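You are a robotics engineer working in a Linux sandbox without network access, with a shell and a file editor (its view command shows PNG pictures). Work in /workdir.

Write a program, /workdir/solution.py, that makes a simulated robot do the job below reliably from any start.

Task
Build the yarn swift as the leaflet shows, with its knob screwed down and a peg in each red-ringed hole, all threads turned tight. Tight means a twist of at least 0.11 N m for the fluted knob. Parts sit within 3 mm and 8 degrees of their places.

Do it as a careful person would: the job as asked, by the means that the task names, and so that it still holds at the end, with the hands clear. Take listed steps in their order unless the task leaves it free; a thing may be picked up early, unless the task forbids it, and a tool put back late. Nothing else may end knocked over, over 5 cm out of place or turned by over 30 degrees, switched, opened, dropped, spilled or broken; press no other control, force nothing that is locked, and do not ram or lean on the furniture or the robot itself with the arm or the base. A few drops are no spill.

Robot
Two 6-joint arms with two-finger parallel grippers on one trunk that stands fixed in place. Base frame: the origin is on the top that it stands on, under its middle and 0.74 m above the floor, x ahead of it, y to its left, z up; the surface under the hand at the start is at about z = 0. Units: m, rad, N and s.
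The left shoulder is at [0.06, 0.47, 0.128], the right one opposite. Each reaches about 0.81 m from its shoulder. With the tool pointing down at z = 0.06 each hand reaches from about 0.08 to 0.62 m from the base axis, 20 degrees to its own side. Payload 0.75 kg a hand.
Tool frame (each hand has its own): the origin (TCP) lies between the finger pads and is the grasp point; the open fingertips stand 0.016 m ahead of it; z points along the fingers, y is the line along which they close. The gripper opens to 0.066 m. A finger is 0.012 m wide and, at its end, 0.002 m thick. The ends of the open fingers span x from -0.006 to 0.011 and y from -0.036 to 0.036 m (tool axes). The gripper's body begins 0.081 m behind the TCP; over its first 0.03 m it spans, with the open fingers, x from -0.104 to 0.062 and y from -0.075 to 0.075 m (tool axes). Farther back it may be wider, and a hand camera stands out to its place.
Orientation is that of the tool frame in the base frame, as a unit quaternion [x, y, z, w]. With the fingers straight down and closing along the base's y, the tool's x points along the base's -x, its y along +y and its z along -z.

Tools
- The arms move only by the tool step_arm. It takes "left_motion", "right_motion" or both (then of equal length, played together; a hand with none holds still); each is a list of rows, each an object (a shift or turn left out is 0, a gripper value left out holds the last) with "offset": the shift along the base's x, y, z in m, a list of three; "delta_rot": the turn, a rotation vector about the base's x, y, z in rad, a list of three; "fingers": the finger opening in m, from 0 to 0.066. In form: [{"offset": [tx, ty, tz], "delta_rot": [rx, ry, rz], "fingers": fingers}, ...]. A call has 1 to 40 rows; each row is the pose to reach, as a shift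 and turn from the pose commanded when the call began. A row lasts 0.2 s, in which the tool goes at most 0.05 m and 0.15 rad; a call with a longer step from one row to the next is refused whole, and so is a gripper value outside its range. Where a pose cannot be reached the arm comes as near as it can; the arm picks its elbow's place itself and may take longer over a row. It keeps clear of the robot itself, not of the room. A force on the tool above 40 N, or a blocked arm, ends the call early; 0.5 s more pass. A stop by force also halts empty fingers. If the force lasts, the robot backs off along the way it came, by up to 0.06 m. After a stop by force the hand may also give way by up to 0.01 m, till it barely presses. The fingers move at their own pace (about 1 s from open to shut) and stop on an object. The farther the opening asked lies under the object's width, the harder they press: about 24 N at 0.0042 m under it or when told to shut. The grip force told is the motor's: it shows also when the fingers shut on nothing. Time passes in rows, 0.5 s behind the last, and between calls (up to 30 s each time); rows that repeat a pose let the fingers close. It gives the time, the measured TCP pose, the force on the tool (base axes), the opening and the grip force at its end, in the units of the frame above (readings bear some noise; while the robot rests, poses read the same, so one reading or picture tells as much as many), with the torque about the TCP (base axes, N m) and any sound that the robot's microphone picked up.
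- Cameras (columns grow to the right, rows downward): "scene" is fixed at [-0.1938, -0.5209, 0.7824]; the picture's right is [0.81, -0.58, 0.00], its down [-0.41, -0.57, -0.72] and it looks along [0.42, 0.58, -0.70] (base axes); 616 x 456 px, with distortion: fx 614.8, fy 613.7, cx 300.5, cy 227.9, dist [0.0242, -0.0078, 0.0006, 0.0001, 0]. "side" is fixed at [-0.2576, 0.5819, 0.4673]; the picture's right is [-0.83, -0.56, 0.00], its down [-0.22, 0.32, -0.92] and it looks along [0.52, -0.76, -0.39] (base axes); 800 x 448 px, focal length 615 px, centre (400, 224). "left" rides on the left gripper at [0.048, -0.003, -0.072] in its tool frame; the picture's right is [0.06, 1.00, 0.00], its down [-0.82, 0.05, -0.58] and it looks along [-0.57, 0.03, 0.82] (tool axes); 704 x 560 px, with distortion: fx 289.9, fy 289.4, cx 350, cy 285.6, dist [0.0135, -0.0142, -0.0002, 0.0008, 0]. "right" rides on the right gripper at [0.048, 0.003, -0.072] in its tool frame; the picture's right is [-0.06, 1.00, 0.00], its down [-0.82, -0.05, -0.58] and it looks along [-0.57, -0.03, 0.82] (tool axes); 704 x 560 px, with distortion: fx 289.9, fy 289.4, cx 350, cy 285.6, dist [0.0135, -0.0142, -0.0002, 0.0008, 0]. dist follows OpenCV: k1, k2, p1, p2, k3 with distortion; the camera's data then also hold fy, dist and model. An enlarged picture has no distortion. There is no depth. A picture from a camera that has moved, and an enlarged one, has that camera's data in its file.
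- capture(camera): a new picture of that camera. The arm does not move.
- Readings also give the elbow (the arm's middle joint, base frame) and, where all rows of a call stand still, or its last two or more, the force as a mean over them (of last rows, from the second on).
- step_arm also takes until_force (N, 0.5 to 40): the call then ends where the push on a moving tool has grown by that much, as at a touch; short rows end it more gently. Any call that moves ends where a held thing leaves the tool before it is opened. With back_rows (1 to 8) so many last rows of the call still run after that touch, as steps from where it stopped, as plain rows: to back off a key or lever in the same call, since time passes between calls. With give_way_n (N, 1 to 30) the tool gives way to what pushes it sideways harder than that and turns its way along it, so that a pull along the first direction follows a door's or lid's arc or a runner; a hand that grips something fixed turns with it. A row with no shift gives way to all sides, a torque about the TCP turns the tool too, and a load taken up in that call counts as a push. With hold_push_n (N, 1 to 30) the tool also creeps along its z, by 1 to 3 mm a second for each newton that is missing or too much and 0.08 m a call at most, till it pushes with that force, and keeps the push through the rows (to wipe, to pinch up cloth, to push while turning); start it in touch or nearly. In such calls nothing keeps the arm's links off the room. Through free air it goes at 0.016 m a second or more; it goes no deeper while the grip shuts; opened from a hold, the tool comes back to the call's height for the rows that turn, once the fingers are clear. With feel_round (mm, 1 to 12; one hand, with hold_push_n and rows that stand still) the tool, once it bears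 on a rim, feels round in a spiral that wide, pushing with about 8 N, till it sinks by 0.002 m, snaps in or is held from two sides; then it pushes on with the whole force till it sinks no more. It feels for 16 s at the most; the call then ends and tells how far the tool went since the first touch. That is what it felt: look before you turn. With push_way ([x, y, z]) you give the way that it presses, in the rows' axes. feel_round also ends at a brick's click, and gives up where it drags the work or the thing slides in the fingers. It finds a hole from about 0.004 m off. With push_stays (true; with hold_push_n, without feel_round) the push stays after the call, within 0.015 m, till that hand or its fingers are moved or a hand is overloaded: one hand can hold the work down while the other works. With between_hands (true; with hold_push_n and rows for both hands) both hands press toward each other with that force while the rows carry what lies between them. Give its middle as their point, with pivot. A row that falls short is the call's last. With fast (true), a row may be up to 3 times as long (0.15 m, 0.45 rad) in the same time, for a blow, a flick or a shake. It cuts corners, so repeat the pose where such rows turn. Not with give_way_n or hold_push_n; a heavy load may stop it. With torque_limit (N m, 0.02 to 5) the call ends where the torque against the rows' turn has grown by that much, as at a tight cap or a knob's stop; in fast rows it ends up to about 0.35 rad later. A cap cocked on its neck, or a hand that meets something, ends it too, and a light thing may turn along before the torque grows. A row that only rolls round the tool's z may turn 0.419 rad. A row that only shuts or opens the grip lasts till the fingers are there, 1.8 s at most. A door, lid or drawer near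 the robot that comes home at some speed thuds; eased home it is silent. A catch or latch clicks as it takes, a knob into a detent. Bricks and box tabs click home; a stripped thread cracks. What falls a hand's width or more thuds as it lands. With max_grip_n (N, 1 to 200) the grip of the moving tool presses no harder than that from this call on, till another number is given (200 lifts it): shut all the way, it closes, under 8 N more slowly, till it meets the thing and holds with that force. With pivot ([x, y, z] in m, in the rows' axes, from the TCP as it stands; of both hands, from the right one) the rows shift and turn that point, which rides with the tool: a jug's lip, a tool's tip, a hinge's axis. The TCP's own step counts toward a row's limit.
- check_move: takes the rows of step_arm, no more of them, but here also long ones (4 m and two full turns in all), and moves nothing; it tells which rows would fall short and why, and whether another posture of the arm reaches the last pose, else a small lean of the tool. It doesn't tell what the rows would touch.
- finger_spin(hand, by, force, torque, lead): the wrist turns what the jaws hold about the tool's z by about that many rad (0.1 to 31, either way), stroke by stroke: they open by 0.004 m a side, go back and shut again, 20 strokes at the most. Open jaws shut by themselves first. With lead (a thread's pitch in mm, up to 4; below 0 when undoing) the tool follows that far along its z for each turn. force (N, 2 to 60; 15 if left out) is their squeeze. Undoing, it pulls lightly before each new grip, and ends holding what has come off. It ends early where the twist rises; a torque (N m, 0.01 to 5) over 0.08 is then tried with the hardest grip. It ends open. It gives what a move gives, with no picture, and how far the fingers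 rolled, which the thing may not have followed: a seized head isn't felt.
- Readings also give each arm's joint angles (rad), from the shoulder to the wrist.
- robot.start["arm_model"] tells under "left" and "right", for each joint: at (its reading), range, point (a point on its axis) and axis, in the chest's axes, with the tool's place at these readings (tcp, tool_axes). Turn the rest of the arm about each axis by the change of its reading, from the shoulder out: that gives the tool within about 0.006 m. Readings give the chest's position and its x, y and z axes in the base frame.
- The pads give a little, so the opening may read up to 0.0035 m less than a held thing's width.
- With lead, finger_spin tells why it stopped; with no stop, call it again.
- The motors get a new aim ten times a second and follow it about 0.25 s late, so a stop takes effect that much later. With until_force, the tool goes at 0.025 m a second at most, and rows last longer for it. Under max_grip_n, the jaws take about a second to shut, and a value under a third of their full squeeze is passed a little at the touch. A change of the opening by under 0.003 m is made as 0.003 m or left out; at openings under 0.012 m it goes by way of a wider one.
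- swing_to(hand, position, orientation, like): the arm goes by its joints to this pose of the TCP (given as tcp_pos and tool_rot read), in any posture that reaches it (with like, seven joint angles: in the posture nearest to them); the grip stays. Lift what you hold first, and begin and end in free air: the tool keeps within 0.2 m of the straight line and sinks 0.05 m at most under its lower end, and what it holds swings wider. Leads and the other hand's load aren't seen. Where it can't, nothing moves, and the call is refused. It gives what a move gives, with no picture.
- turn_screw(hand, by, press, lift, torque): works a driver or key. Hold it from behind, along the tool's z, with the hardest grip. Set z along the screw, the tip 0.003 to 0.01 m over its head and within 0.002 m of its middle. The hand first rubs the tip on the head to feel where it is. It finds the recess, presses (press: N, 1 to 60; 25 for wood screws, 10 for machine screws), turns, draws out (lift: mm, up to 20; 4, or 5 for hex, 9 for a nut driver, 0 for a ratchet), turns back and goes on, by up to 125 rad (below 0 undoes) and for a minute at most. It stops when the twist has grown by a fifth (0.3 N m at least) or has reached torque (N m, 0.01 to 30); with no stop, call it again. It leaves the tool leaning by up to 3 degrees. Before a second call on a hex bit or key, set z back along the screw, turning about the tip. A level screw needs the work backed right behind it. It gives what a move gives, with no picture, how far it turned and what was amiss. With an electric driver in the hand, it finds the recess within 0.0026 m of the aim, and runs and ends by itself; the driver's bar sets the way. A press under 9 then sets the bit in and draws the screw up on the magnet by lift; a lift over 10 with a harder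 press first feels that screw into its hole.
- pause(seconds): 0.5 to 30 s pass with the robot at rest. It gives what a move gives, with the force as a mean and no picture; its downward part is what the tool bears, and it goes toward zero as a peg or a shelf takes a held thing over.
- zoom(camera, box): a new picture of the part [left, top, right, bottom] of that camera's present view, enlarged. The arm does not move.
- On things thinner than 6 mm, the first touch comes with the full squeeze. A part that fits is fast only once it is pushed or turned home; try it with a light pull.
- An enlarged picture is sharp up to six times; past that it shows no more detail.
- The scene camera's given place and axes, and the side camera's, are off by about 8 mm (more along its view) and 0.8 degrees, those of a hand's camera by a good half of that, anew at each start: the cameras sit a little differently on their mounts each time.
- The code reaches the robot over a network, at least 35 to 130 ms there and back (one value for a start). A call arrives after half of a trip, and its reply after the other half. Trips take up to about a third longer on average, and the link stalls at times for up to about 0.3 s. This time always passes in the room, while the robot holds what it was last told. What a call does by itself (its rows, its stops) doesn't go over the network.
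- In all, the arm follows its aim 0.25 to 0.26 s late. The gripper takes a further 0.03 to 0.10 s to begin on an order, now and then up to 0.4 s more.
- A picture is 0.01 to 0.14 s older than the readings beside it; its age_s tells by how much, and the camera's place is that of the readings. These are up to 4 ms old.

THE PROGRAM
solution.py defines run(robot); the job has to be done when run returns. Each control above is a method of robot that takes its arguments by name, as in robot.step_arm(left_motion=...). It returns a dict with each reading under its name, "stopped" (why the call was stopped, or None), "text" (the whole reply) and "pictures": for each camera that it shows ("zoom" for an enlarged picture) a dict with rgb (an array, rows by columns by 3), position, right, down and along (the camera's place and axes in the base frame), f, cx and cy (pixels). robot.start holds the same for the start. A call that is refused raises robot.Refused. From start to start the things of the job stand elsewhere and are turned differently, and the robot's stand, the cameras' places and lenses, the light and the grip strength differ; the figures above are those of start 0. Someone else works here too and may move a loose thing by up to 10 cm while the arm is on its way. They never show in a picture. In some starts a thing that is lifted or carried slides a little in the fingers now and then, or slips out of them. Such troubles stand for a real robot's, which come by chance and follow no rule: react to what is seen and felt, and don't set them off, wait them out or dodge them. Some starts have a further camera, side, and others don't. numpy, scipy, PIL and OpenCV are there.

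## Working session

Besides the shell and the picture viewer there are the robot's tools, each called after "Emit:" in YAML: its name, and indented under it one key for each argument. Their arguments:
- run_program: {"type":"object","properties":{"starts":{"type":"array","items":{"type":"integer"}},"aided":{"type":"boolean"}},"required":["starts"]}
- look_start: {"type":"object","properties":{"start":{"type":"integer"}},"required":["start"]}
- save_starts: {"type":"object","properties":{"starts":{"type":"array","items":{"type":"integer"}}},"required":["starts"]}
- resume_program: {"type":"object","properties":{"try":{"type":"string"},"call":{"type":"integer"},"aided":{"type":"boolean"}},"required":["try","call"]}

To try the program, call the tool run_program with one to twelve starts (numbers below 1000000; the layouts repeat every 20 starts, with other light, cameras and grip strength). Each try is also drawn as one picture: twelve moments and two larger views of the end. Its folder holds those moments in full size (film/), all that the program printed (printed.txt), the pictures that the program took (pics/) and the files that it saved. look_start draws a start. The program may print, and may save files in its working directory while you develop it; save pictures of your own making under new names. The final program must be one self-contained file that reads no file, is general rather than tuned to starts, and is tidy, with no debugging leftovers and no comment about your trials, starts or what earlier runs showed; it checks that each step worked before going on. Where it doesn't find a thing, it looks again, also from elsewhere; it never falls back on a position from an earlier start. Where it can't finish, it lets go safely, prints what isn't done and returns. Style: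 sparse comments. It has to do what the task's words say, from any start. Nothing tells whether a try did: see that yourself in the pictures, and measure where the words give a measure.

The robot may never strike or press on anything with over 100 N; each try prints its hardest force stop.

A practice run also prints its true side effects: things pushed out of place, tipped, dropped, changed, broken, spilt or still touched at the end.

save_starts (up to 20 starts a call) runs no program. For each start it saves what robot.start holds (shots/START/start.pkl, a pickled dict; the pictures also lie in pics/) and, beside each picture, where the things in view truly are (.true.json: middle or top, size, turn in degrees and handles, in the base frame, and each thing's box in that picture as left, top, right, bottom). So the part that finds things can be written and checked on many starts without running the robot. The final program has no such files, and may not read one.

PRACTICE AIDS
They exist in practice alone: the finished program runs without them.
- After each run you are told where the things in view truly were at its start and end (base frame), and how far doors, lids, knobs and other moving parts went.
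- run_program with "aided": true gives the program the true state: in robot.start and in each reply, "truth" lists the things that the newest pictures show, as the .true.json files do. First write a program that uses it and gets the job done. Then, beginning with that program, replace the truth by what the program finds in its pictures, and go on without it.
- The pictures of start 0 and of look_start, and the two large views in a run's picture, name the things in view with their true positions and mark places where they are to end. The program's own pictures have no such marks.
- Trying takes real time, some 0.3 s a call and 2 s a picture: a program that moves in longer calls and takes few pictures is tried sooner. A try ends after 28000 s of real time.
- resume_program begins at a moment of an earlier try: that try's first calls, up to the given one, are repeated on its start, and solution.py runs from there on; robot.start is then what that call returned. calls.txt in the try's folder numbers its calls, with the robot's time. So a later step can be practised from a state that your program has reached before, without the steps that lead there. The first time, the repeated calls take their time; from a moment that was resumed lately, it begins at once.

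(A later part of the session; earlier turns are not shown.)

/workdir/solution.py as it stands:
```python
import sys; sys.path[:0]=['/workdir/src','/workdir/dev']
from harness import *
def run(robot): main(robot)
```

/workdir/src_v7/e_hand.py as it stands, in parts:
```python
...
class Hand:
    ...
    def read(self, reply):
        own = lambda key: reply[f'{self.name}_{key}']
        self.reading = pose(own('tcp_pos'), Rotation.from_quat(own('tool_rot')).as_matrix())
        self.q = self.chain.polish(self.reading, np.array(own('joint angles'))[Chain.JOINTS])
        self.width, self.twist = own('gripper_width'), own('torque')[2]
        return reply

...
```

```bash
cd /workdir; ls; wc -l src/*.py; awk 'length>120' src/*.py; cat dev/build.py
```

```text
__pycache__
dev
mont.py
pics
runs
shots
solution.py
src
src_v1
src_v2
src_v3
src_v4
src_v5
src_v6
src_v7
start0
   156 src/a_geom.py
   195 src/b_shape.py
    81 src/c_parts.py
   164 src/d_fit.py
   180 src/e_hand.py
   207 src/f_bench.py
   252 src/g_plan.py
   212 src/h_work.py
   330 src/i_find.py
   337 src/j_job.py
  2114 total
"""Concatenates src/*.py into one file."""
import glob,re,sys
parts=[]
for f in sorted(glob.glob('/workdir/src/*.py')):
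    s=open(f).read()
    s=re.sub(r'^from [a-j]_\w+ import \*\n+','',s)
    s=s.replace("    def note(self, *words):\n        pass\n\n","")
    s=''.join(l for l in s.splitlines(True) if not l.strip().startswith('self.note('))
    parts.append(s.strip('\n'))
head='''"""Builds the yarn swift: washer, brown bar, pale bar, knob, four pegs.

Shapes of the parts are fitted to the edges in the pictures. Each picture of a hand's camera corrects the map, the
true pose of that hand and the place of the part in its fingers.
"""
'''
open(sys.argv[1] if sys.argv[1:] else '/workdir/solution.py','w').write(head+'\n\n\n'.join(parts)+'\n')
```

```bash
cd /workdir; python dev/build.py; cp solution.py dev/single_047.py; python -c "import ast;ast.parse(open('solution.py').read())"; wc -l solution.py; sed -n 1,440p solution.py
```

```text
2104 solution.py
"""Builds the yarn swift: washer, brown bar, pale bar, knob, four pegs.

Shapes of the parts are fitted to the edges in the pictures. Each picture of a hand's camera corrects the map, the
true pose of that hand and the place of the part in its fingers.
"""
import math
from collections import namedtuple
from contextlib import contextmanager
from itertools import permutations, product

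import cv2
import numpy as np
from scipy import ndimage
from scipy.optimize import linprog
from scipy.spatial import ConvexHull
from scipy.spatial.transform import Rotation

MM = 1e-3
DEG = math.pi / 180
EX, EY, EZ = np.eye(3)


# ---------------------------------------------------------------- geometry

def norm(v):
    return float(np.linalg.norm(v))


def unit(v):
    v = np.asarray(v, float)
    return v / max(norm(v), 1e-12)


def wrap(angle, period=2 * math.pi):
    return (angle + period / 2) % period - period / 2


def heading(angle):
    return np.array([math.cos(angle), math.sin(angle), 0.0])


def rot(w):
    return cv2.Rodrigues(np.array(w, float))[0]


def rotvec(R):
    w = 0.5 * np.array([R[2, 1] - R[1, 2], R[0, 2] - R[2, 0], R[1, 0] - R[0, 1]])
    s, c = norm(w), 0.5 * (R[0, 0] + R[1, 1] + R[2, 2] - 1)
    if c < -0.9:
        return Rotation.from_matrix(R).as_rotvec()
    return w * (math.atan2(s, c) / s if s > 1e-12 else 1.0)


def rot_between(a, b):
    axis = np.cross(a, b)
    return rot(unit(axis) * math.atan2(norm(axis), np.dot(a, b)))


def pose(p=(0, 0, 0), R=None):
    T = np.eye(4)
    T[:3, 3] = p
    if R is not None:
        T[:3, :3] = R
    return T


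def flat_pose(p, yaw=0.0):
    return pose(p, rot(EZ * yaw))


def inv(T):
    return np.linalg.inv(T)


def apply(T, P):
    return np.asarray(P, float) @ T[:3, :3].T + T[:3, 3]


def moved(T, d):
    """T shifted by d[:3] and turned by d[3:] about its own origin, in the outer axes."""
    return pose(T[:3, 3] + d[:3], rot(d[3:]) @ T[:3, :3])


def shifted(T, d):
    return pose(T[:3, 3] + d, T[:3, :3])


def gap(A, B):
    """The d with moved(B, d) == A."""
    return np.r_[A[:3, 3] - B[:3, 3], rotvec(A[:3, :3] @ B[:3, :3].T)]


def yaw_of(T):
    return math.atan2(T[1, 0], T[0, 0])


def tilt_of(T):
    return math.acos(np.clip(T[2, 2], -1, 1))


def turn_about(axis, a, b):
    """The angle that turns a toward b about the axis."""
    return math.atan2(np.linalg.det([axis, a, b]), a @ b - (a @ axis) * (b @ axis))


class Chain:
    """Kinematics of one arm: shoulder yaw and pitch, elbow, and a wrist whose three axes meet."""
    JOINTS = [0, 1, 3, 4, 5, 6]

    def __init__(self, model, chest):
        pick = lambda key: np.array(model[key], float)[self.JOINTS]
        self.q0, self.limits = pick('at'), pick('range')
        self.points = pick('point') + chest
        self.axes = np.array([unit(a) for a in pick('axis')])
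        u, _, vt = np.linalg.svd(np.array(model['tool_axes'], float).T)
        self.tool = pose(np.array(model['tcp']) + chest, u @ vt)
        self.sense = np.sign(self.axes[5] @ self.tool[:3, 2])
        self.shoulder, elbow, wrist = self.points[[1, 2, 4]]
        self.wrist = apply(inv(self.tool), wrist)
        self.lengths = norm(elbow - self.shoulder), norm(wrist - elbow)
        self.straight = self.q0[2] - turn_about(self.axes[2], elbow - self.shoulder, wrist - elbow)

    def frames(self, q):
        R, p = np.eye(3), np.zeros(3)
        points, axes = np.empty((6, 3)), np.empty((6, 3))
        for i in range(6):
            points[i], axes[i] = R @ self.points[i] + p, R @ self.axes[i]
            R = R @ rot(self.axes[i] * (q[i] - self.q0[i]))
            p = points[i] - R @ self.points[i]
        return pose(p, R) @ self.tool, points, axes

    def forward(self, q):
        return self.frames(q)[0]

    def jacobian(self, q):
        T, points, axes = self.frames(q)
        return T, np.vstack([np.cross(axes, T[:3, 3] - points).T, axes.T])

    def stretch(self, T):
        return norm(apply(T, self.wrist) - self.shoulder)

    def inverse(self, goal):
        """Joint angles for this pose with the elbow up, or None."""
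        a, b = self.lengths
        reach = apply(goal, self.wrist) - self.shoulder
        cosine = (reach @ reach - a * a - b * b) / (2 * a * b)
        if abs(cosine) > 0.999:
            return None
        q = self.q0.copy()
        q[2] = self.straight + math.acos(cosine)
        q[0] += turn_about(self.axes[0], self.points[4] - self.shoulder, reach)
        _, points, axes = self.frames(q)
        q[1] += turn_about(axes[1], points[4] - self.shoulder, reach)
        for joint, column in ((3, 2), (4, 2), (5, 0)):
            T, _, axes = self.frames(q)
            q[joint] = wrap(q[joint] + turn_about(axes[joint], T[:3, column], goal[:3, column]))
        return self.polish(goal, q)

    def polish(self, goal, q):
        T, J = self.jacobian(q)
        return q + np.linalg.solve(J.T @ J + 1e-6 * np.eye(6), J.T @ gap(goal, T))


# ---------------------------------------------------------------- shapes

class Shape:
    """Convex solids, which hide things, and the edges that show in a picture. Built in mm."""

    def __init__(self):
        self.solids, self.lines, self.circles, self.walls = [], [], [], []

    def box(self, low, high, edges=True):
        low, high = np.array(low) * MM, np.array(high) * MM
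        self.solids.append(np.vstack([np.c_[np.eye(3), high], np.c_[-np.eye(3), -low]]))
        if edges:
            self.outline([(x, y, high[2] / MM) for x, y in self.corners(low / MM, high / MM)])
            self.outline([(x, y, low[2] / MM) for x, y in self.corners(low / MM, high / MM)])
            for x, y in self.corners(low / MM, high / MM):
                self.line((x, y, low[2] / MM), (x, y, high[2] / MM))
        return self

    def hull(self, points):
        planes = ConvexHull(np.array(points) * MM).equations * [1, 1, 1, -1]
        self.solids.append(np.unique(planes.round(7), axis=0))
        return self

    @staticmethod
    def corners(low, high):
        return [(low[0], low[1]), (high[0], low[1]), (high[0], high[1]), (low[0], high[1])]

    def line(self, a, b, density=1.0):
        self.lines.append((np.array(a) * MM, np.array(b) * MM, density))
        return self

    def outline(self, points, density=1.0):
        for a, b in zip(points, points[1:] + points[:1]):
            self.line(a, b, density)
        return self

    def circle(self, centre, radius, density=1.0):
        self.circles.append((np.array(centre) * MM, radius * MM, density))
        return self

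    def lathe(self, profile, density=1.0):
        """A turned body about z; the profile lists (radius, height) upward."""
        angle = np.arange(14) * 2 * math.pi / 14
        for (r0, z0), (r1, z1) in zip(profile, profile[1:]):
            if z1 > z0:
                nr, nz = unit([z1 - z0, r0 - r1])
                self.walls.append((r0 * MM, z0 * MM, r1 * MM, z1 * MM, nr, nz, density))
                reach = (nr * r0 * math.cos(math.pi / 14) + nz * z0) * MM
                sides = np.c_[nr * np.cos(angle), nr * np.sin(angle), [nz] * 14, [reach] * 14]
                self.solids.append(np.vstack([sides, [0, 0, 1, z1 * MM], [0, 0, -1, -z0 * MM]]))
        return self

    def edges(self, eye, spacing):
        """Points on the edges as seen from the eye, their tangents and the numbers of their curves."""
        lines = list(self.lines)
        for r0, z0, r1, z1, nr, nz, density in self.walls:
            c = (nr * r0 + nz * (z0 - eye[2])) / (nr * math.hypot(eye[0], eye[1]) + 1e-9)
            for side in (-1, 1):
                out = heading(math.atan2(eye[1], eye[0]) + side * math.acos(np.clip(c, -1, 1)))
                lines.append((r0 * out + z0 * EZ, r1 * out + z1 * EZ, density * (abs(c) < 0.95)))
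        points, tangents, curves = [], [], []
        for k, (a, b, density) in enumerate(lines):
            n = int(norm(b - a) * density / spacing + 0.5)
            points.append(a + np.outer((np.arange(n) + 0.5) / max(n, 1), b - a))
            tangents.append(np.tile(unit(b - a), (n, 1)))
            curves.append(np.full(n, k))
        for k, (centre, radius, density) in enumerate(self.circles):
            n = max(8, int(2 * math.pi * radius * density / spacing))
            t = (np.arange(n) + 0.5) * 2 * math.pi / n
            points.append(centre + radius * np.c_[np.cos(t), np.sin(t), 0 * t])
            tangents.append(np.c_[-np.sin(t), np.cos(t), 0 * t])
            curves.append(np.full(n, len(lines) + k))
        return np.vstack(points), np.vstack(tangents), np.concatenate(curves)

    def hides(self, points, eye, margin=-0.15 * MM):
        hidden = np.zeros(len(points), bool)
        for planes in self.solids:
            room = planes[:, 3] + margin - points @ planes[:, :3].T
            rate = (eye - points) @ planes[:, :3].T
            t = room / np.where(np.abs(rate) < 1e-12, 1e-12, rate)
            enter = np.where(rate <= -1e-12, t, 0).max(1)
            leave = np.where(rate > -1e-12, t, 1).min(1)
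            hidden |= np.maximum(enter, 0) < np.minimum(leave, 1)
        return hidden

    def top(self, T, points):
        """Standing at T, how high it reaches over each of these places; 0 beside it."""
        highest = np.zeros(len(points))
        for planes in self.solids:
            normals = planes[:, :3] @ T[:3, :3].T
            rate = np.where(np.abs(normals[:, 2]) < 1e-9, 1e-9, normals[:, 2])
            z = (planes[:, 3] + normals @ T[:3, 3] - points[:, :2] @ normals[:, :2].T) / rate
            high, low = np.where(rate > 0, z, np.inf).min(1), np.where(rate < 0, z, -np.inf).max(1)
            highest = np.maximum(highest, np.where(high > low, high, 0))
        return highest

    def distance(self, points):
        """A lower bound on each point's distance from the solids."""
        return np.min([(points @ s[:, :3].T - s[:, 3]).max(1) for s in self.solids], axis=0)


class Picture:
    def __init__(self, data):
        self.rgb = np.ascontiguousarray(data['rgb'][:, :, :3])
        self.height, self.width = self.rgb.shape[:2]
        self.f = np.array([data['f'], data.get('fy', data['f'])])
        self.centre = np.array([data['cx'], data['cy']]) - 0.5
        self.dist = np.array(data['dist'], float) if data.get('dist') is not None else np.zeros(5)
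        u, _, vt = np.linalg.svd(np.array([data['right'], data['down'], data['along']], float).T)
        self.given = pose(data['position'], u @ vt)
        self.pose = self.given
        self.cache = {}

    def pixels(self, P):
        """Where points given in the camera's frame show; far outside for those out of view."""
        z = np.maximum(P[..., 2], 1e-4)
        x, y = P[..., 0] / z, P[..., 1] / z
        r2 = np.minimum(x * x + y * y, 3.0)
        k1, k2, p1, p2, k3 = self.dist
        k = 1 + r2 * (k1 + r2 * (k2 + r2 * k3))
        xc, yc = np.clip(x, -2, 2), np.clip(y, -2, 2)
        u = x * k + 2 * p1 * xc * yc + p2 * (r2 + 2 * xc * xc)
        v = y * k + p1 * (r2 + 2 * yc * yc) + 2 * p2 * xc * yc
        return np.stack([u, v], -1) * self.f + self.centre

    def project(self, P):
        return self.pixels(apply(inv(self.pose), P))

    def inside(self, uv, border=3):
        return ((uv[..., 0] > border) & (uv[..., 0] < self.width - 1 - border) &
                (uv[..., 1] > border) & (uv[..., 1] < self.height - 1 - border))

    def smooth(self, sigma):
        if sigma not in self.cache:
            self.cache[sigma] = cv2.GaussianBlur(self.rgb.astype(np.float32), (0, 0), sigma)
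        return self.cache[sigma]

    def sample(self, uv, sigma=0.8):
        uv = uv.astype(np.float32)
        return cv2.remap(self.smooth(sigma), uv[..., 0], uv[..., 1], cv2.INTER_LINEAR,
                         borderMode=cv2.BORDER_REPLICATE)

    def find_edges(self, uv, normal, step):
        """Along each normal: the likeliest edge's offset in pixels, its strength, and whether glare may hide it."""
        along = np.c_[-normal[:, 1], normal[:, 0]]
        s = np.arange(-9, 10) * step * 0.6
        grid = (uv[:, None, None] + s[None, :, None, None] * normal[:, None, None] +
                (np.array([-1.2, 0, 1.2]) * step)[None, None, :, None] * along[:, None, None])
        colour = self.sample(grid.reshape(len(uv), -1, 2), 0.7 * step).reshape(len(uv), -1, 3, 3).mean(2)
        level = colour.mean((1, 2))[:, None] + 30
        change = colour[:, 2:] - colour[:, :-2]
        grey = change.mean(2, keepdims=True)
        g = np.linalg.norm(grey + 2.0 * (change - grey), axis=2) / level
        a, b, c = g[:, :-2], g[:, 1:-1], g[:, 2:]
        offset = s[2:-2] + 0.3 * step * (a - c) / np.minimum(a - 2 * b + c, -1e-9) * ((b > a) & (b >= c))
        strength = np.where((b > a) & (b >= c), b / (b + 0.08), 0)
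        best = np.argmax(strength * np.exp(-0.5 * (offset / (2.5 * step)) ** 2), axis=1)
        rows = np.arange(len(uv))
        return offset[rows, best], strength[rows, best], colour[:, 5:-5].max(2).min(1) > 240

    def edge_maps(self, blur):
        """At half size."""
        if 'edges' not in self.cache:
            half = cv2.resize(self.smooth(0.8), None, fx=0.5, fy=0.5, interpolation=cv2.INTER_AREA)
            self.cache['edges'] = edge_channels(half)
        if ('edges', blur) not in self.cache:
            self.cache['edges', blur] = soften(self.cache['edges'], blur)
        return self.cache['edges', blur]


def edge_channels(image):
    """For eight directions: how strong an edge of that direction is at each pixel."""
    grey = image.mean(2, keepdims=True)
    image = grey + 2.0 * (image - grey)
    gx, gy = (cv2.Sobel(image, -1, *d, scale=0.25) for d in ((1, 0), (0, 1)))
    xx, yy, xy = (gx * gx).sum(2), (gy * gy).sum(2), (gx * gy).sum(2)
    size = np.sqrt(xx + yy) / (cv2.blur(grey, (7, 7)) + 30)
    size = size ** 2 / (size ** 2 + 0.2 ** 2)
    double = np.arctan2(2 * xy, xx - yy)
    return [size * np.maximum(np.cos(double - k * math.pi / 4), 0) ** 3 for k in range(8)]


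def soften(channels, blur):
    reach = np.ones((2 * int(blur / 4) + 1,) * 2, np.uint8)
    maps = [cv2.GaussianBlur(cv2.dilate(m.astype(np.float32), reach), (0, 0), 0.3 + blur / 4) for m in channels]
    maps = np.array([m - 0.6 * cv2.blur(m, (int(11 + 3 * blur),) * 2) for m in maps])
    maps[:, [0, -1]] = maps[:, :, [0, -1]] = 0.05
    return maps


def direction_of(du, dv):
    return np.round(np.arctan2(dv, du) * 8 / math.pi).astype(int) % 8


# ---------------------------------------------------------------- the kit (origins at the middle of the underside)

FELT_Z = 9 * MM
HUB_TOP, SPINDLE_TOP = 34 * MM, 70 * MM
WASHER_HEIGHT, BAR_HEIGHT, KNOB_HEIGHT, STUB, PEG_HEIGHT = 8 * MM, 16 * MM, 21 * MM, 14 * MM, 104 * MM
RING_AT, OTHER_HOLES = 125 * MM, (95 * MM, 155 * MM)
BAR_SEAT = HUB_TOP + WASHER_HEIGHT
KNOB_SEAT = BAR_SEAT + BAR_HEIGHT
BOARD_REACH = np.array([165, 260]) * MM
HOLDERS = np.array([(x, y, 11) for y in (230, -230) for x in (-55, 35)]) * MM


def base_shape():
    shape = Shape().lathe([(70, 0), (70, 18), (64, 24), (22, 24), (17, 34)])
    shape.lathe([(4, 34), (4, 69), (3, 70)], 2)
    for r, z, density in ((70, 10, 0.5), (70, 18, 1), (64, 24, 1), (22, 24, 1), (17, 34, 1), (3, 70, 2)):
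        shape.circle((0, 0, z), r, density)
    return shape


def washer_shape():
    shape = Shape().lathe([(15, 0), (15, 8)])
    return shape.circle((0, 0, 8), 15).circle((0, 0, 0), 15, 0.5).circle((0, 0, 8), 4.5, 2)


def bar_shape(notch_up):
    notch, top = 13.6, 15.8
    plain, cut = (0.2, top) if notch_up else (top, 0.2)
    shape = Shape().box((-175, -13, 0.2), (-notch, 13, top), False).box((notch, -13, 0.2), (175, 13, top), False)
    shape.box((-20, -13, min(plain, 8)), (20, 13, max(plain, 8)), False)
    side = [(-175, plain), (175, plain), (175, cut), (notch, cut), (notch, 8), (-notch, 8), (-notch, cut), (-175, cut)]
    for (x0, z0), (x1, z1) in zip(side, side[1:] + side[:1]):
        for y in (-13, 13):
            shape.line((x0, y, z0), (x1, y, z1), 0.5 if abs(x1 - x0) > 50 else 1.5)
        shape.line((x0, -13, z0), (x0, 13, z0), 1.5)
    shape.circle((0, 0, 8 if notch_up else top), 4.6, 2)
    for end in (-1, 1):
        for x, z, r in ((95, top, 4.9), (155, top, 4.9), (125, 16.3, 10.4), (125, 16.3, 5.75)):
            shape.circle((end * x, 0, z), r, 1.5)
    return shape


def knob_shape():
    shape = Shape().lathe([(12, 0), (17, 4), (17, 14)], 0.5).lathe([(16.5, 14), (16.5, 16.6), (14.9, 19.2)], 0.5)
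    return shape.circle((0, 0, 19.2), 14.9, 1.2).circle((0, 0, 16.6), 16.5).circle((0, 0, 4), 17, 0.8)


def peg_shape():
    shape = Shape().lathe([(4.3, 0), (4.3, 14)])
    shape.lathe([(9.5, 14), (9.5, 17.3), (7, 21.5), (7, 89), (9, 94), (9, 99), (5, 104)])
    for z, r, density in ((104, 5, 1), (99, 9, 0.5), (94, 9, 0.5), (17.3, 9.5, 0.7), (14, 9.5, 0.7)):
        shape.circle((0, 0, z), r, density)
    return shape


def board_shape():
    shape = Shape().box((-165, -260, 0), (165, 260, 8), False)
    shape.outline([(x, y, 8.7) for x, y in Shape.corners((-161, -256), (161, 256))], 0.5)
    for x, y, _ in HOLDERS / MM:
        shape.box((x - 14.9, y - 14.9, 9), (x + 14.9, y + 14.9, 24.9))
    return shape


def fingers_shape(opening):
    """In the tool's frame."""
    shape = Shape()
    for side in (-1, 1):
        at = lambda x, y, z: (x + 3, side * (y + opening / 2 / MM - 0.15), z)
        shape.line(at(5.1, 0, 16), at(-5.1, 0, 16), 3)
        shape.line(at(5.1, 1.1, 16), at(13.2, 19.4, -24)).line(at(-5.1, 0, 16), at(-19.4, 4.1, -24))
        shape.hull([at(*p) for p in ((5.1, 0, 16), (-5.1, 0, 16), (5.1, 1.1, 16), (-5.1, 1.1, 16), (13.2, 19.4, -24),
                                     (13.2, 4.1, -24), (-19.4, 4.1, -24), (-19.4, 19.4, -24))])
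        shape.hull([at(x, y, z) for x, z in ((9, -24), (-20, -24), (20, -40), (-28, -42), (24, -56), (-24, -75))
                    for y in (4, 30)])
    return shape


BASE, WASHER, KNOB, PEG, BOARD = base_shape(), washer_shape(), knob_shape(), peg_shape(), board_shape()
BROWN, PALE = bar_shape(True), bar_shape(False)


# ---------------------------------------------------------------- fitting shapes to pictures
```

Emit:
run_program:
  starts: [252,253,254,255,256,257,258,259,260,261,262,263]

```text
start 252: the program ran to its end; ended at 754 s after 369 calls; force stops 0; side effects: none; picture: runs/047_start252/film.png
truly, at the start (base frame, m): swift base middle [0.367, 0.08, 0.044], turned 90.0 degrees; thick bearing washer middle [0.465, 0.276, 0.013], turned 17.0 degrees; brown swift arm middle [0.18, 0.18, 0.016], turned -69.0 degrees; pale swift arm middle [0.469, 0.052, 0.017], turned -89.0 degrees; skein peg middle [0.393, -0.179, 0.063], turned -89.0 degrees; skein peg middle [0.384, 0.28, 0.063], turned -89.0 degrees; skein peg middle [0.303, -0.181, 0.063], turned -89.0 degrees; skein peg middle [0.294, 0.279, 0.063], turned -89.0 degrees; fluted knob middle [0.411, -0.116, 0.02], turned 8.0 degrees; green felt board middle [0.354, 0.05, 0.013], turned -89.0 degrees; swift leaflet middle [0.63, 0.05, 0.133], turned -90.0 degrees
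truly, at the end (base frame, m): swift base middle [0.366, 0.08, 0.044], turned 89.0 degrees; thick bearing washer middle [0.366, 0.081, 0.047], turned -7.0 degrees; brown swift arm middle [0.367, 0.081, 0.059], turned -106.0 degrees; pale swift arm middle [0.367, 0.081, 0.059], turned -15.0 degrees; skein peg middle [0.333, -0.039, 0.105], turned -59.0 degrees; skein peg middle [0.488, 0.049, 0.103], turned -104.0 degrees; skein peg middle [0.246, 0.112, 0.107], turned -59.0 degrees; skein peg middle [0.401, 0.201, 0.105], turned -89.0 degrees; fluted knob middle [0.366, 0.08, 0.079], turned 13.0 degrees

start 253: the program ran to its end; ended at 805 s after 408 calls; force stops 0; side effects: none; picture: runs/047_start253/film.png
truly, at the start (base frame, m): swift base middle [0.346, -0.023, 0.044], turned 8.0 degrees; thick bearing washer middle [0.412, 0.146, 0.013], turned -151.0 degrees; brown swift arm middle [0.235, 0.0, 0.017], turned -90.0 degrees; pale swift arm middle [0.475, 0.0, 0.017], turned -90.0 degrees; skein peg middle [0.395, -0.23, 0.063], turned -90.0 degrees; skein peg middle [0.395, 0.23, 0.063], turned -90.0 degrees; skein peg middle [0.305, -0.23, 0.063], turned -90.0 degrees; skein peg middle [0.305, 0.23, 0.063], turned -90.0 degrees; fluted knob middle [0.359, -0.145, 0.02], turned 158.0 degrees; green felt board middle [0.36, 0.0, 0.013], turned -90.0 degrees; swift leaflet middle [0.63, -0.02, 0.133], turned -90.0 degrees
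truly, at the end (base frame, m): swift base middle [0.346, -0.023, 0.044], turned 7.0 degrees; thick bearing washer middle [0.347, -0.024, 0.047], turned 174.0 degrees; brown swift arm middle [0.346, -0.024, 0.059], turned -107.0 degrees; pale swift arm middle [0.346, -0.024, 0.059], turned 164.0 degrees; skein peg middle [0.31, -0.144, 0.105], turned -74.0 degrees; skein peg middle [0.381, 0.096, 0.105], turned -103.0 degrees; skein peg middle [0.465, -0.059, 0.107], turned -117.0 degrees; skein peg middle [0.226, 0.012, 0.103], turned -108.0 degrees; fluted knob middle [0.346, -0.023, 0.079], turned -129.0 degrees

start 254: the program ran to its end; ended at 701 s after 339 calls; force stops 0; side effects: none; picture: runs/047_start254/film.png
truly, at the start (base frame, m): swift base middle [0.35, 0.05, 0.044], turned -90.0 degrees; thick bearing washer middle [0.392, 0.22, 0.013], turned 70.0 degrees; brown swift arm middle [0.223, 0.308, 0.017], turned -83.0 degrees; pale swift arm middle [0.476, 0.004, 0.017], turned -90.0 degrees; skein peg middle [0.395, -0.18, 0.063], turned -90.0 degrees; skein peg middle [0.395, 0.28, 0.063], turned -90.0 degrees; skein peg middle [0.305, -0.18, 0.063], turned -90.0 degrees; skein peg middle [0.305, 0.28, 0.063], turned -90.0 degrees; fluted knob middle [0.39, -0.071, 0.02], turned 40.0 degrees; green felt board middle [0.36, 0.05, 0.013], turned -90.0 degrees; swift leaflet middle [0.63, 0.05, 0.133], turned -90.0 degrees; blue felt board middle [0.45, -0.216, -0.151], turned -90.0 degrees
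truly, at the end (base frame, m): swift base middle [0.349, 0.051, 0.044], turned -90.0 degrees; thick bearing washer middle [0.348, 0.051, 0.047], turned 112.0 degrees; brown swift arm middle [0.349, 0.05, 0.059], turned -105.0 degrees; pale swift arm middle [0.349, 0.05, 0.059], turned -15.0 degrees; skein peg middle [0.229, 0.081, 0.107], turned -62.0 degrees; skein peg middle [0.38, 0.171, 0.105], turned -105.0 degrees; skein peg middle [0.318, -0.071, 0.105], turned -59.0 degrees; skein peg middle [0.471, 0.018, 0.103], turned -105.0 degrees; fluted knob middle [0.349, 0.051, 0.079], turned 38.0 degrees

start 255: the program ran to its end; ended at 755 s after 392 calls; force stops 0; side effects: none; picture: runs/047_start255/film.png
truly, at the start (base frame, m): swift base middle [0.352, 0.122, 0.044], turned -99.0 degrees; thick bearing washer middle [0.453, 0.252, 0.013], turned -26.0 degrees; brown swift arm middle [0.197, 0.166, 0.017], turned 78.0 degrees; pale swift arm middle [0.472, 0.044, 0.017], turned 90.0 degrees; skein peg middle [0.39, -0.128, 0.063], turned -88.0 degrees; skein peg middle [0.375, 0.332, 0.063], turned -88.0 degrees; skein peg middle [0.3, -0.131, 0.063], turned -88.0 degrees; skein peg middle [0.285, 0.329, 0.063], turned -88.0 degrees; fluted knob middle [0.397, -0.054, 0.02], turned -9.0 degrees; green felt board middle [0.348, 0.101, 0.013], turned -88.0 degrees; swift leaflet middle [0.63, 0.05, 0.133], turned -90.0 degrees; blue felt board middle [0.45, -0.216, -0.151], turned -90.0 degrees
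truly, at the end (base frame, m): swift base middle [0.352, 0.122, 0.044], turned -99.0 degrees; thick bearing washer middle [0.351, 0.122, 0.047], turned -43.0 degrees; brown swift arm middle [0.352, 0.122, 0.059], turned 75.0 degrees; pale swift arm middle [0.352, 0.122, 0.059], turned 166.0 degrees; skein peg middle [0.321, 0.001, 0.105], turned -77.0 degrees; skein peg middle [0.232, 0.153, 0.107], turned -105.0 degrees; skein peg middle [0.474, 0.091, 0.103], turned -60.0 degrees; skein peg middle [0.384, 0.242, 0.105], turned -105.0 degrees; fluted knob middle [0.352, 0.122, 0.079], turned -25.0 degrees

start 256: the program ran to its end; ended at 716 s after 339 calls; force stops 0; side effects: none; picture: runs/047_start256/film.png
truly, at the start (base frame, m): swift base middle [0.361, -0.042, 0.044], turned -74.0 degrees; thick bearing washer middle [0.284, 0.082, 0.013], turned -122.0 degrees; brown swift arm middle [0.133, -0.104, 0.016], turned -73.0 degrees; pale swift arm middle [0.4, 0.269, 0.017], turned 91.0 degrees; skein peg middle [0.344, -0.177, 0.063], turned -89.0 degrees; skein peg middle [0.336, 0.282, 0.063], turned -89.0 degrees; skein peg middle [0.254, -0.179, 0.063], turned -89.0 degrees; skein peg middle [0.246, 0.281, 0.063], turned -89.0 degrees; fluted knob middle [0.421, -0.168, 0.02], turned -57.0 degrees; green felt board middle [0.305, 0.052, 0.013], turned -89.0 degrees; swift leaflet middle [0.58, 0.05, 0.133], turned -90.0 degrees
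truly, at the end (base frame, m): swift base middle [0.345, -0.025, 0.044], turned -68.0 degrees; thick bearing washer middle [0.345, -0.025, 0.047], turned -145.0 degrees; brown swift arm middle [0.346, -0.025, 0.059], turned -136.0 degrees; pale swift arm middle [0.346, -0.025, 0.059], turned -47.0 degrees; skein peg middle [0.432, -0.117, 0.103], turned -90.0 degrees; skein peg middle [0.26, 0.065, 0.106], turned -120.0 degrees; skein peg middle [0.255, -0.112, 0.105], turned -135.0 degrees; skein peg middle [0.436, 0.061, 0.105], turned -90.0 degrees; fluted knob middle [0.345, -0.025, 0.079], turned -39.0 degrees

start 257: the program ran to its end; ended at 860 s after 420 calls; force stops 0; side effects: none; picture: runs/047_start257/film.png
truly, at the start (base frame, m): swift base middle [0.296, 0.056, 0.044], turned -90.0 degrees; thick bearing washer middle [0.317, 0.162, 0.013], turned 22.0 degrees; brown swift arm middle [0.138, 0.139, 0.017], turned -74.0 degrees; pale swift arm middle [0.421, 0.057, 0.017], turned -90.0 degrees; skein peg middle [0.343, -0.174, 0.063], turned -90.0 degrees; skein peg middle [0.34, 0.286, 0.063], turned -90.0 degrees; skein peg middle [0.253, -0.174, 0.063], turned -90.0 degrees; skein peg middle [0.25, 0.286, 0.063], turned -90.0 degrees; fluted knob middle [0.297, -0.094, 0.02], turned -90.0 degrees; green felt board middle [0.306, 0.056, 0.013], turned -90.0 degrees; swift leaflet middle [0.582, 0.061, 0.133], turned -90.0 degrees
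truly, at the end (base frame, m): swift base middle [0.295, 0.058, 0.044], turned -89.0 degrees; thick bearing washer middle [0.295, 0.058, 0.047], turned 38.0 degrees; brown swift arm middle [0.296, 0.059, 0.059], turned -117.0 degrees; pale swift arm middle [0.296, 0.059, 0.059], turned -27.0 degrees; skein peg middle [0.407, 0.002, 0.105], turned -77.0 degrees; skein peg middle [0.184, 0.115, 0.105], turned -134.0 degrees; skein peg middle [0.239, -0.053, 0.105], turned -75.0 degrees; skein peg middle [0.352, 0.17, 0.105], turned -90.0 degrees; fluted knob middle [0.295, 0.058, 0.079], turned 41.0 degrees

start 258: the program ran to its end; ended at 839 s after 408 calls; force stops 0; side effects: none; picture: runs/047_start258/film.png
truly, at the start (base frame, m): swift base middle [0.292, 0.053, 0.044], turned -92.0 degrees; thick bearing washer middle [0.298, 0.243, 0.013], turned 38.0 degrees; brown swift arm middle [0.17, 0.032, 0.017], turned 84.0 degrees; pale swift arm middle [0.423, 0.106, 0.017], turned -99.0 degrees; skein peg middle [0.33, -0.178, 0.063], turned -92.0 degrees; skein peg middle [0.343, 0.281, 0.063], turned -92.0 degrees; skein peg middle [0.24, -0.176, 0.063], turned -92.0 degrees; skein peg middle [0.253, 0.284, 0.063], turned -92.0 degrees; fluted knob middle [0.405, -0.161, 0.02], turned 99.0 degrees; green felt board middle [0.302, 0.052, 0.013], turned -92.0 degrees; swift leaflet middle [0.58, 0.05, 0.133], turned -90.0 degrees
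truly, at the end (base frame, m): swift base middle [0.291, 0.053, 0.044], turned -92.0 degrees; thick bearing washer middle [0.29, 0.053, 0.047], turned 53.0 degrees; brown swift arm middle [0.291, 0.053, 0.059], turned 90.0 degrees; pale swift arm middle [0.291, 0.053, 0.059], turned 1.0 degrees; skein peg middle [0.29, -0.071, 0.105], turned -74.0 degrees; skein peg middle [0.417, 0.055, 0.103], turned -106.0 degrees; skein peg middle [0.167, 0.052, 0.107], turned -76.0 degrees; skein peg middle [0.292, 0.178, 0.105], turned -90.0 degrees; fluted knob middle [0.291, 0.053, 0.079], turned 36.0 degrees

start 259: the program ran to its end; ended at 780 s after 391 calls; force stops 0; side effects: none; picture: runs/047_start259/film.png
truly, at the start (base frame, m): swift base middle [0.3, 0.0, 0.044], turned -90.0 degrees; thick bearing washer middle [0.422, 0.224, 0.013], turned 161.0 degrees; brown swift arm middle [0.15, -0.1, 0.017], turned -79.0 degrees; pale swift arm middle [0.425, 0.0, 0.017], turned -90.0 degrees; skein peg middle [0.345, -0.23, 0.063], turned -90.0 degrees; skein peg middle [0.345, 0.23, 0.063], turned -90.0 degrees; skein peg middle [0.255, -0.23, 0.063], turned -90.0 degrees; skein peg middle [0.255, 0.23, 0.063], turned -90.0 degrees; fluted knob middle [0.448, -0.223, 0.02], turned -91.0 degrees; door lever middle [0.722, 0.712, 0.281], turned to -0.0 degrees (shut 0.0, open 40.0); green felt board middle [0.31, 0.0, 0.013], turned -90.0 degrees
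truly, at the end (base frame, m): swift base middle [0.299, 0.0, 0.044], turned -90.0 degrees; thick bearing washer middle [0.298, -0.001, 0.047], turned -24.0 degrees; brown swift arm middle [0.299, 0.0, 0.059], turned -74.0 degrees; pale swift arm middle [0.299, 0.0, 0.059], turned -164.0 degrees; skein peg middle [0.179, -0.034, 0.107], turned -31.0 degrees; skein peg middle [0.42, 0.034, 0.103], turned -117.0 degrees; skein peg middle [0.333, -0.121, 0.105], turned -90.0 degrees; skein peg middle [0.265, 0.12, 0.105], turned -91.0 degrees; fluted knob middle [0.299, 0.0, 0.079], turned -70.0 degrees
truly, parts that move: door lever turns from 0 (shut) to 40 (open) degrees: -0 at the start, -0 to -0 on the way, -0 at the end
Starting over from here: the washer is not where it was

start 260: the program ran to its end; ended at 671 s after 333 calls; force stops 0; side effects: none; picture: runs/047_start260/film.png
truly, at the start (base frame, m): swift base middle [0.25, 0.0, 0.044], turned -90.0 degrees; thick bearing washer middle [0.247, 0.104, 0.013], turned 97.0 degrees; brown swift arm middle [0.135, 0.0, 0.017], turned -90.0 degrees; pale swift arm middle [0.36, -0.042, 0.017], turned 93.0 degrees; skein peg middle [0.295, -0.23, 0.063], turned -90.0 degrees; skein peg middle [0.295, 0.23, 0.063], turned -90.0 degrees; skein peg middle [0.205, -0.23, 0.063], turned -90.0 degrees; skein peg middle [0.205, 0.23, 0.063], turned -90.0 degrees; fluted knob middle [0.285, -0.157, 0.02], turned 104.0 degrees; green felt board middle [0.26, 0.0, 0.013], turned -90.0 degrees; swift leaflet middle [0.53, 0.0, 0.133], turned -90.0 degrees
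truly, at the end (base frame, m): swift base middle [0.25, 0.0, 0.044], turned -90.0 degrees; thick bearing washer middle [0.25, -0.001, 0.047], turned 112.0 degrees; brown swift arm middle [0.25, 0.0, 0.059], turned -105.0 degrees; pale swift arm middle [0.249, 0.0, 0.059], turned -16.0 degrees; skein peg middle [0.216, -0.121, 0.105], turned -60.0 degrees; skein peg middle [0.283, 0.121, 0.105], turned -105.0 degrees; skein peg middle [0.37, -0.035, 0.105], turned -89.0 degrees; skein peg middle [0.129, 0.034, 0.105], turned -105.0 degrees; fluted knob middle [0.25, 0.0, 0.079], turned 81.0 degrees
truly, parts that move: door lever turns from 0 (shut) to 40 (open) degrees: -0 at the start, -0 to -0 on the way, -0 at the end

start 261: the program ran to its end; ended at 920 s after 441 calls; force stops 0; side effects: none; picture: runs/047_start261/film.png
truly, at the start (base frame, m): swift base middle [0.35, 0.05, 0.044], turned -90.0 degrees; thick bearing washer middle [0.367, 0.236, 0.013], turned 152.0 degrees; brown swift arm middle [0.206, 0.037, 0.017], turned -102.0 degrees; pale swift arm middle [0.475, 0.05, 0.017], turned -90.0 degrees; skein peg middle [0.395, -0.18, 0.063], turned -90.0 degrees; skein peg middle [0.395, 0.28, 0.063], turned -90.0 degrees; skein peg middle [0.305, -0.18, 0.063], turned -90.0 degrees; skein peg middle [0.305, 0.28, 0.063], turned -90.0 degrees; fluted knob middle [0.411, -0.11, 0.02], turned 135.0 degrees; green felt board middle [0.36, 0.05, 0.013], turned -90.0 degrees; swift leaflet middle [0.63, 0.05, 0.133], turned -90.0 degrees
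truly, at the end (base frame, m): swift base middle [0.349, 0.051, 0.044], turned -91.0 degrees; thick bearing washer middle [0.348, 0.05, 0.047], turned -9.0 degrees; brown swift arm middle [0.348, 0.051, 0.059], turned -78.0 degrees; pale swift arm middle [0.348, 0.05, 0.059], turned 12.0 degrees; skein peg middle [0.226, 0.025, 0.105], turned -60.0 degrees; skein peg middle [0.471, 0.076, 0.105], turned -106.0 degrees; skein peg middle [0.374, -0.072, 0.105], turned -90.0 degrees; skein peg middle [0.323, 0.173, 0.105], turned -90.0 degrees; fluted knob middle [0.349, 0.051, 0.079], turned -173.0 degrees
Starting over from here: the knob is not where it was
Starting over from here: the brown bar is not where it was

start 262: the program ran to its end; ended at 804 s after 392 calls; force stops 0; side effects: none; picture: runs/047_start262/film.png
truly, at the start (base frame, m): swift base middle [0.35, 0.0, 0.044], turned -90.0 degrees; thick bearing washer middle [0.345, 0.183, 0.013], turned -17.0 degrees; brown swift arm middle [0.235, 0.0, 0.017], turned -90.0 degrees; pale swift arm middle [0.475, 0.0, 0.017], turned -90.0 degrees; skein peg middle [0.395, -0.23, 0.063], turned -90.0 degrees; skein peg middle [0.395, 0.23, 0.063], turned -90.0 degrees; skein peg middle [0.305, -0.23, 0.063], turned -90.0 degrees; skein peg middle [0.305, 0.23, 0.063], turned -90.0 degrees; fluted knob middle [0.39, -0.108, 0.02], turned -112.0 degrees; green felt board middle [0.36, 0.0, 0.013], turned -90.0 degrees; swift leaflet middle [0.63, 0.0, 0.133], turned -90.0 degrees
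truly, at the end (base frame, m): swift base middle [0.35, 0.001, 0.044], turned -90.0 degrees; thick bearing washer middle [0.349, 0.0, 0.047], turned -113.0 degrees; brown swift arm middle [0.35, 0.0, 0.059], turned -104.0 degrees; pale swift arm middle [0.35, 0.0, 0.059], turned -14.0 degrees; skein peg middle [0.321, -0.122, 0.105], turned -60.0 degrees; skein peg middle [0.23, 0.03, 0.107], turned -119.0 degrees; skein peg middle [0.472, -0.03, 0.103], turned -90.0 degrees; skein peg middle [0.38, 0.121, 0.105], turned -90.0 degrees; fluted knob middle [0.35, 0.001, 0.079], turned 69.0 degrees

start 263: the program ran to its end; ended at 837 s after 432 calls; force stops 0; side effects: none; picture: runs/047_start263/film.png
truly, at the start (base frame, m): swift base middle [0.342, 0.068, 0.044], turned -90.0 degrees; thick bearing washer middle [0.372, 0.255, 0.013], turned -96.0 degrees; brown swift arm middle [0.184, -0.056, 0.017], turned -79.0 degrees; pale swift arm middle [0.467, 0.069, 0.017], turned -90.0 degrees; skein peg middle [0.387, -0.162, 0.063], turned -90.0 degrees; skein peg middle [0.386, 0.298, 0.063], turned -90.0 degrees; skein peg middle [0.297, -0.162, 0.063], turned -90.0 degrees; skein peg middle [0.296, 0.298, 0.063], turned -90.0 degrees; fluted knob middle [0.379, -0.112, 0.02], turned 172.0 degrees; green felt board middle [0.352, 0.068, 0.013], turned -90.0 degrees; swift leaflet middle [0.63, 0.05, 0.133], turned -90.0 degrees
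truly, at the end (base frame, m): swift base middle [0.342, 0.069, 0.044], turned -90.0 degrees; thick bearing washer middle [0.341, 0.07, 0.047], turned 83.0 degrees; brown swift arm middle [0.342, 0.07, 0.059], turned -107.0 degrees; pale swift arm middle [0.342, 0.069, 0.059], turned -17.0 degrees; skein peg middle [0.306, -0.05, 0.105], turned -75.0 degrees; skein peg middle [0.224, 0.106, 0.107], turned -96.0 degrees; skein peg middle [0.462, 0.032, 0.103], turned -95.0 degrees; skein peg middle [0.378, 0.19, 0.105], turned -82.0 degrees; fluted knob middle [0.342, 0.069, 0.079], turned -68.0 degrees
```

```bash
cd /workdir; cmp solution.py dev/single_047.py && echo same; for d in runs/047_*; do echo "== $d"; cat $d/printed.txt | tail -5; done
```

```text
same
== runs/047_start252
== runs/047_start253
== runs/047_start254
== runs/047_start255
== runs/047_start256
== runs/047_start257
== runs/047_start258
== runs/047_start259
Starting over from here: the washer is not where it was
== runs/047_start260
== runs/047_start261
Starting over from here: the knob is not where it was
Starting over from here: the brown bar is not where it was
== runs/047_start262
== runs/047_start263
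```

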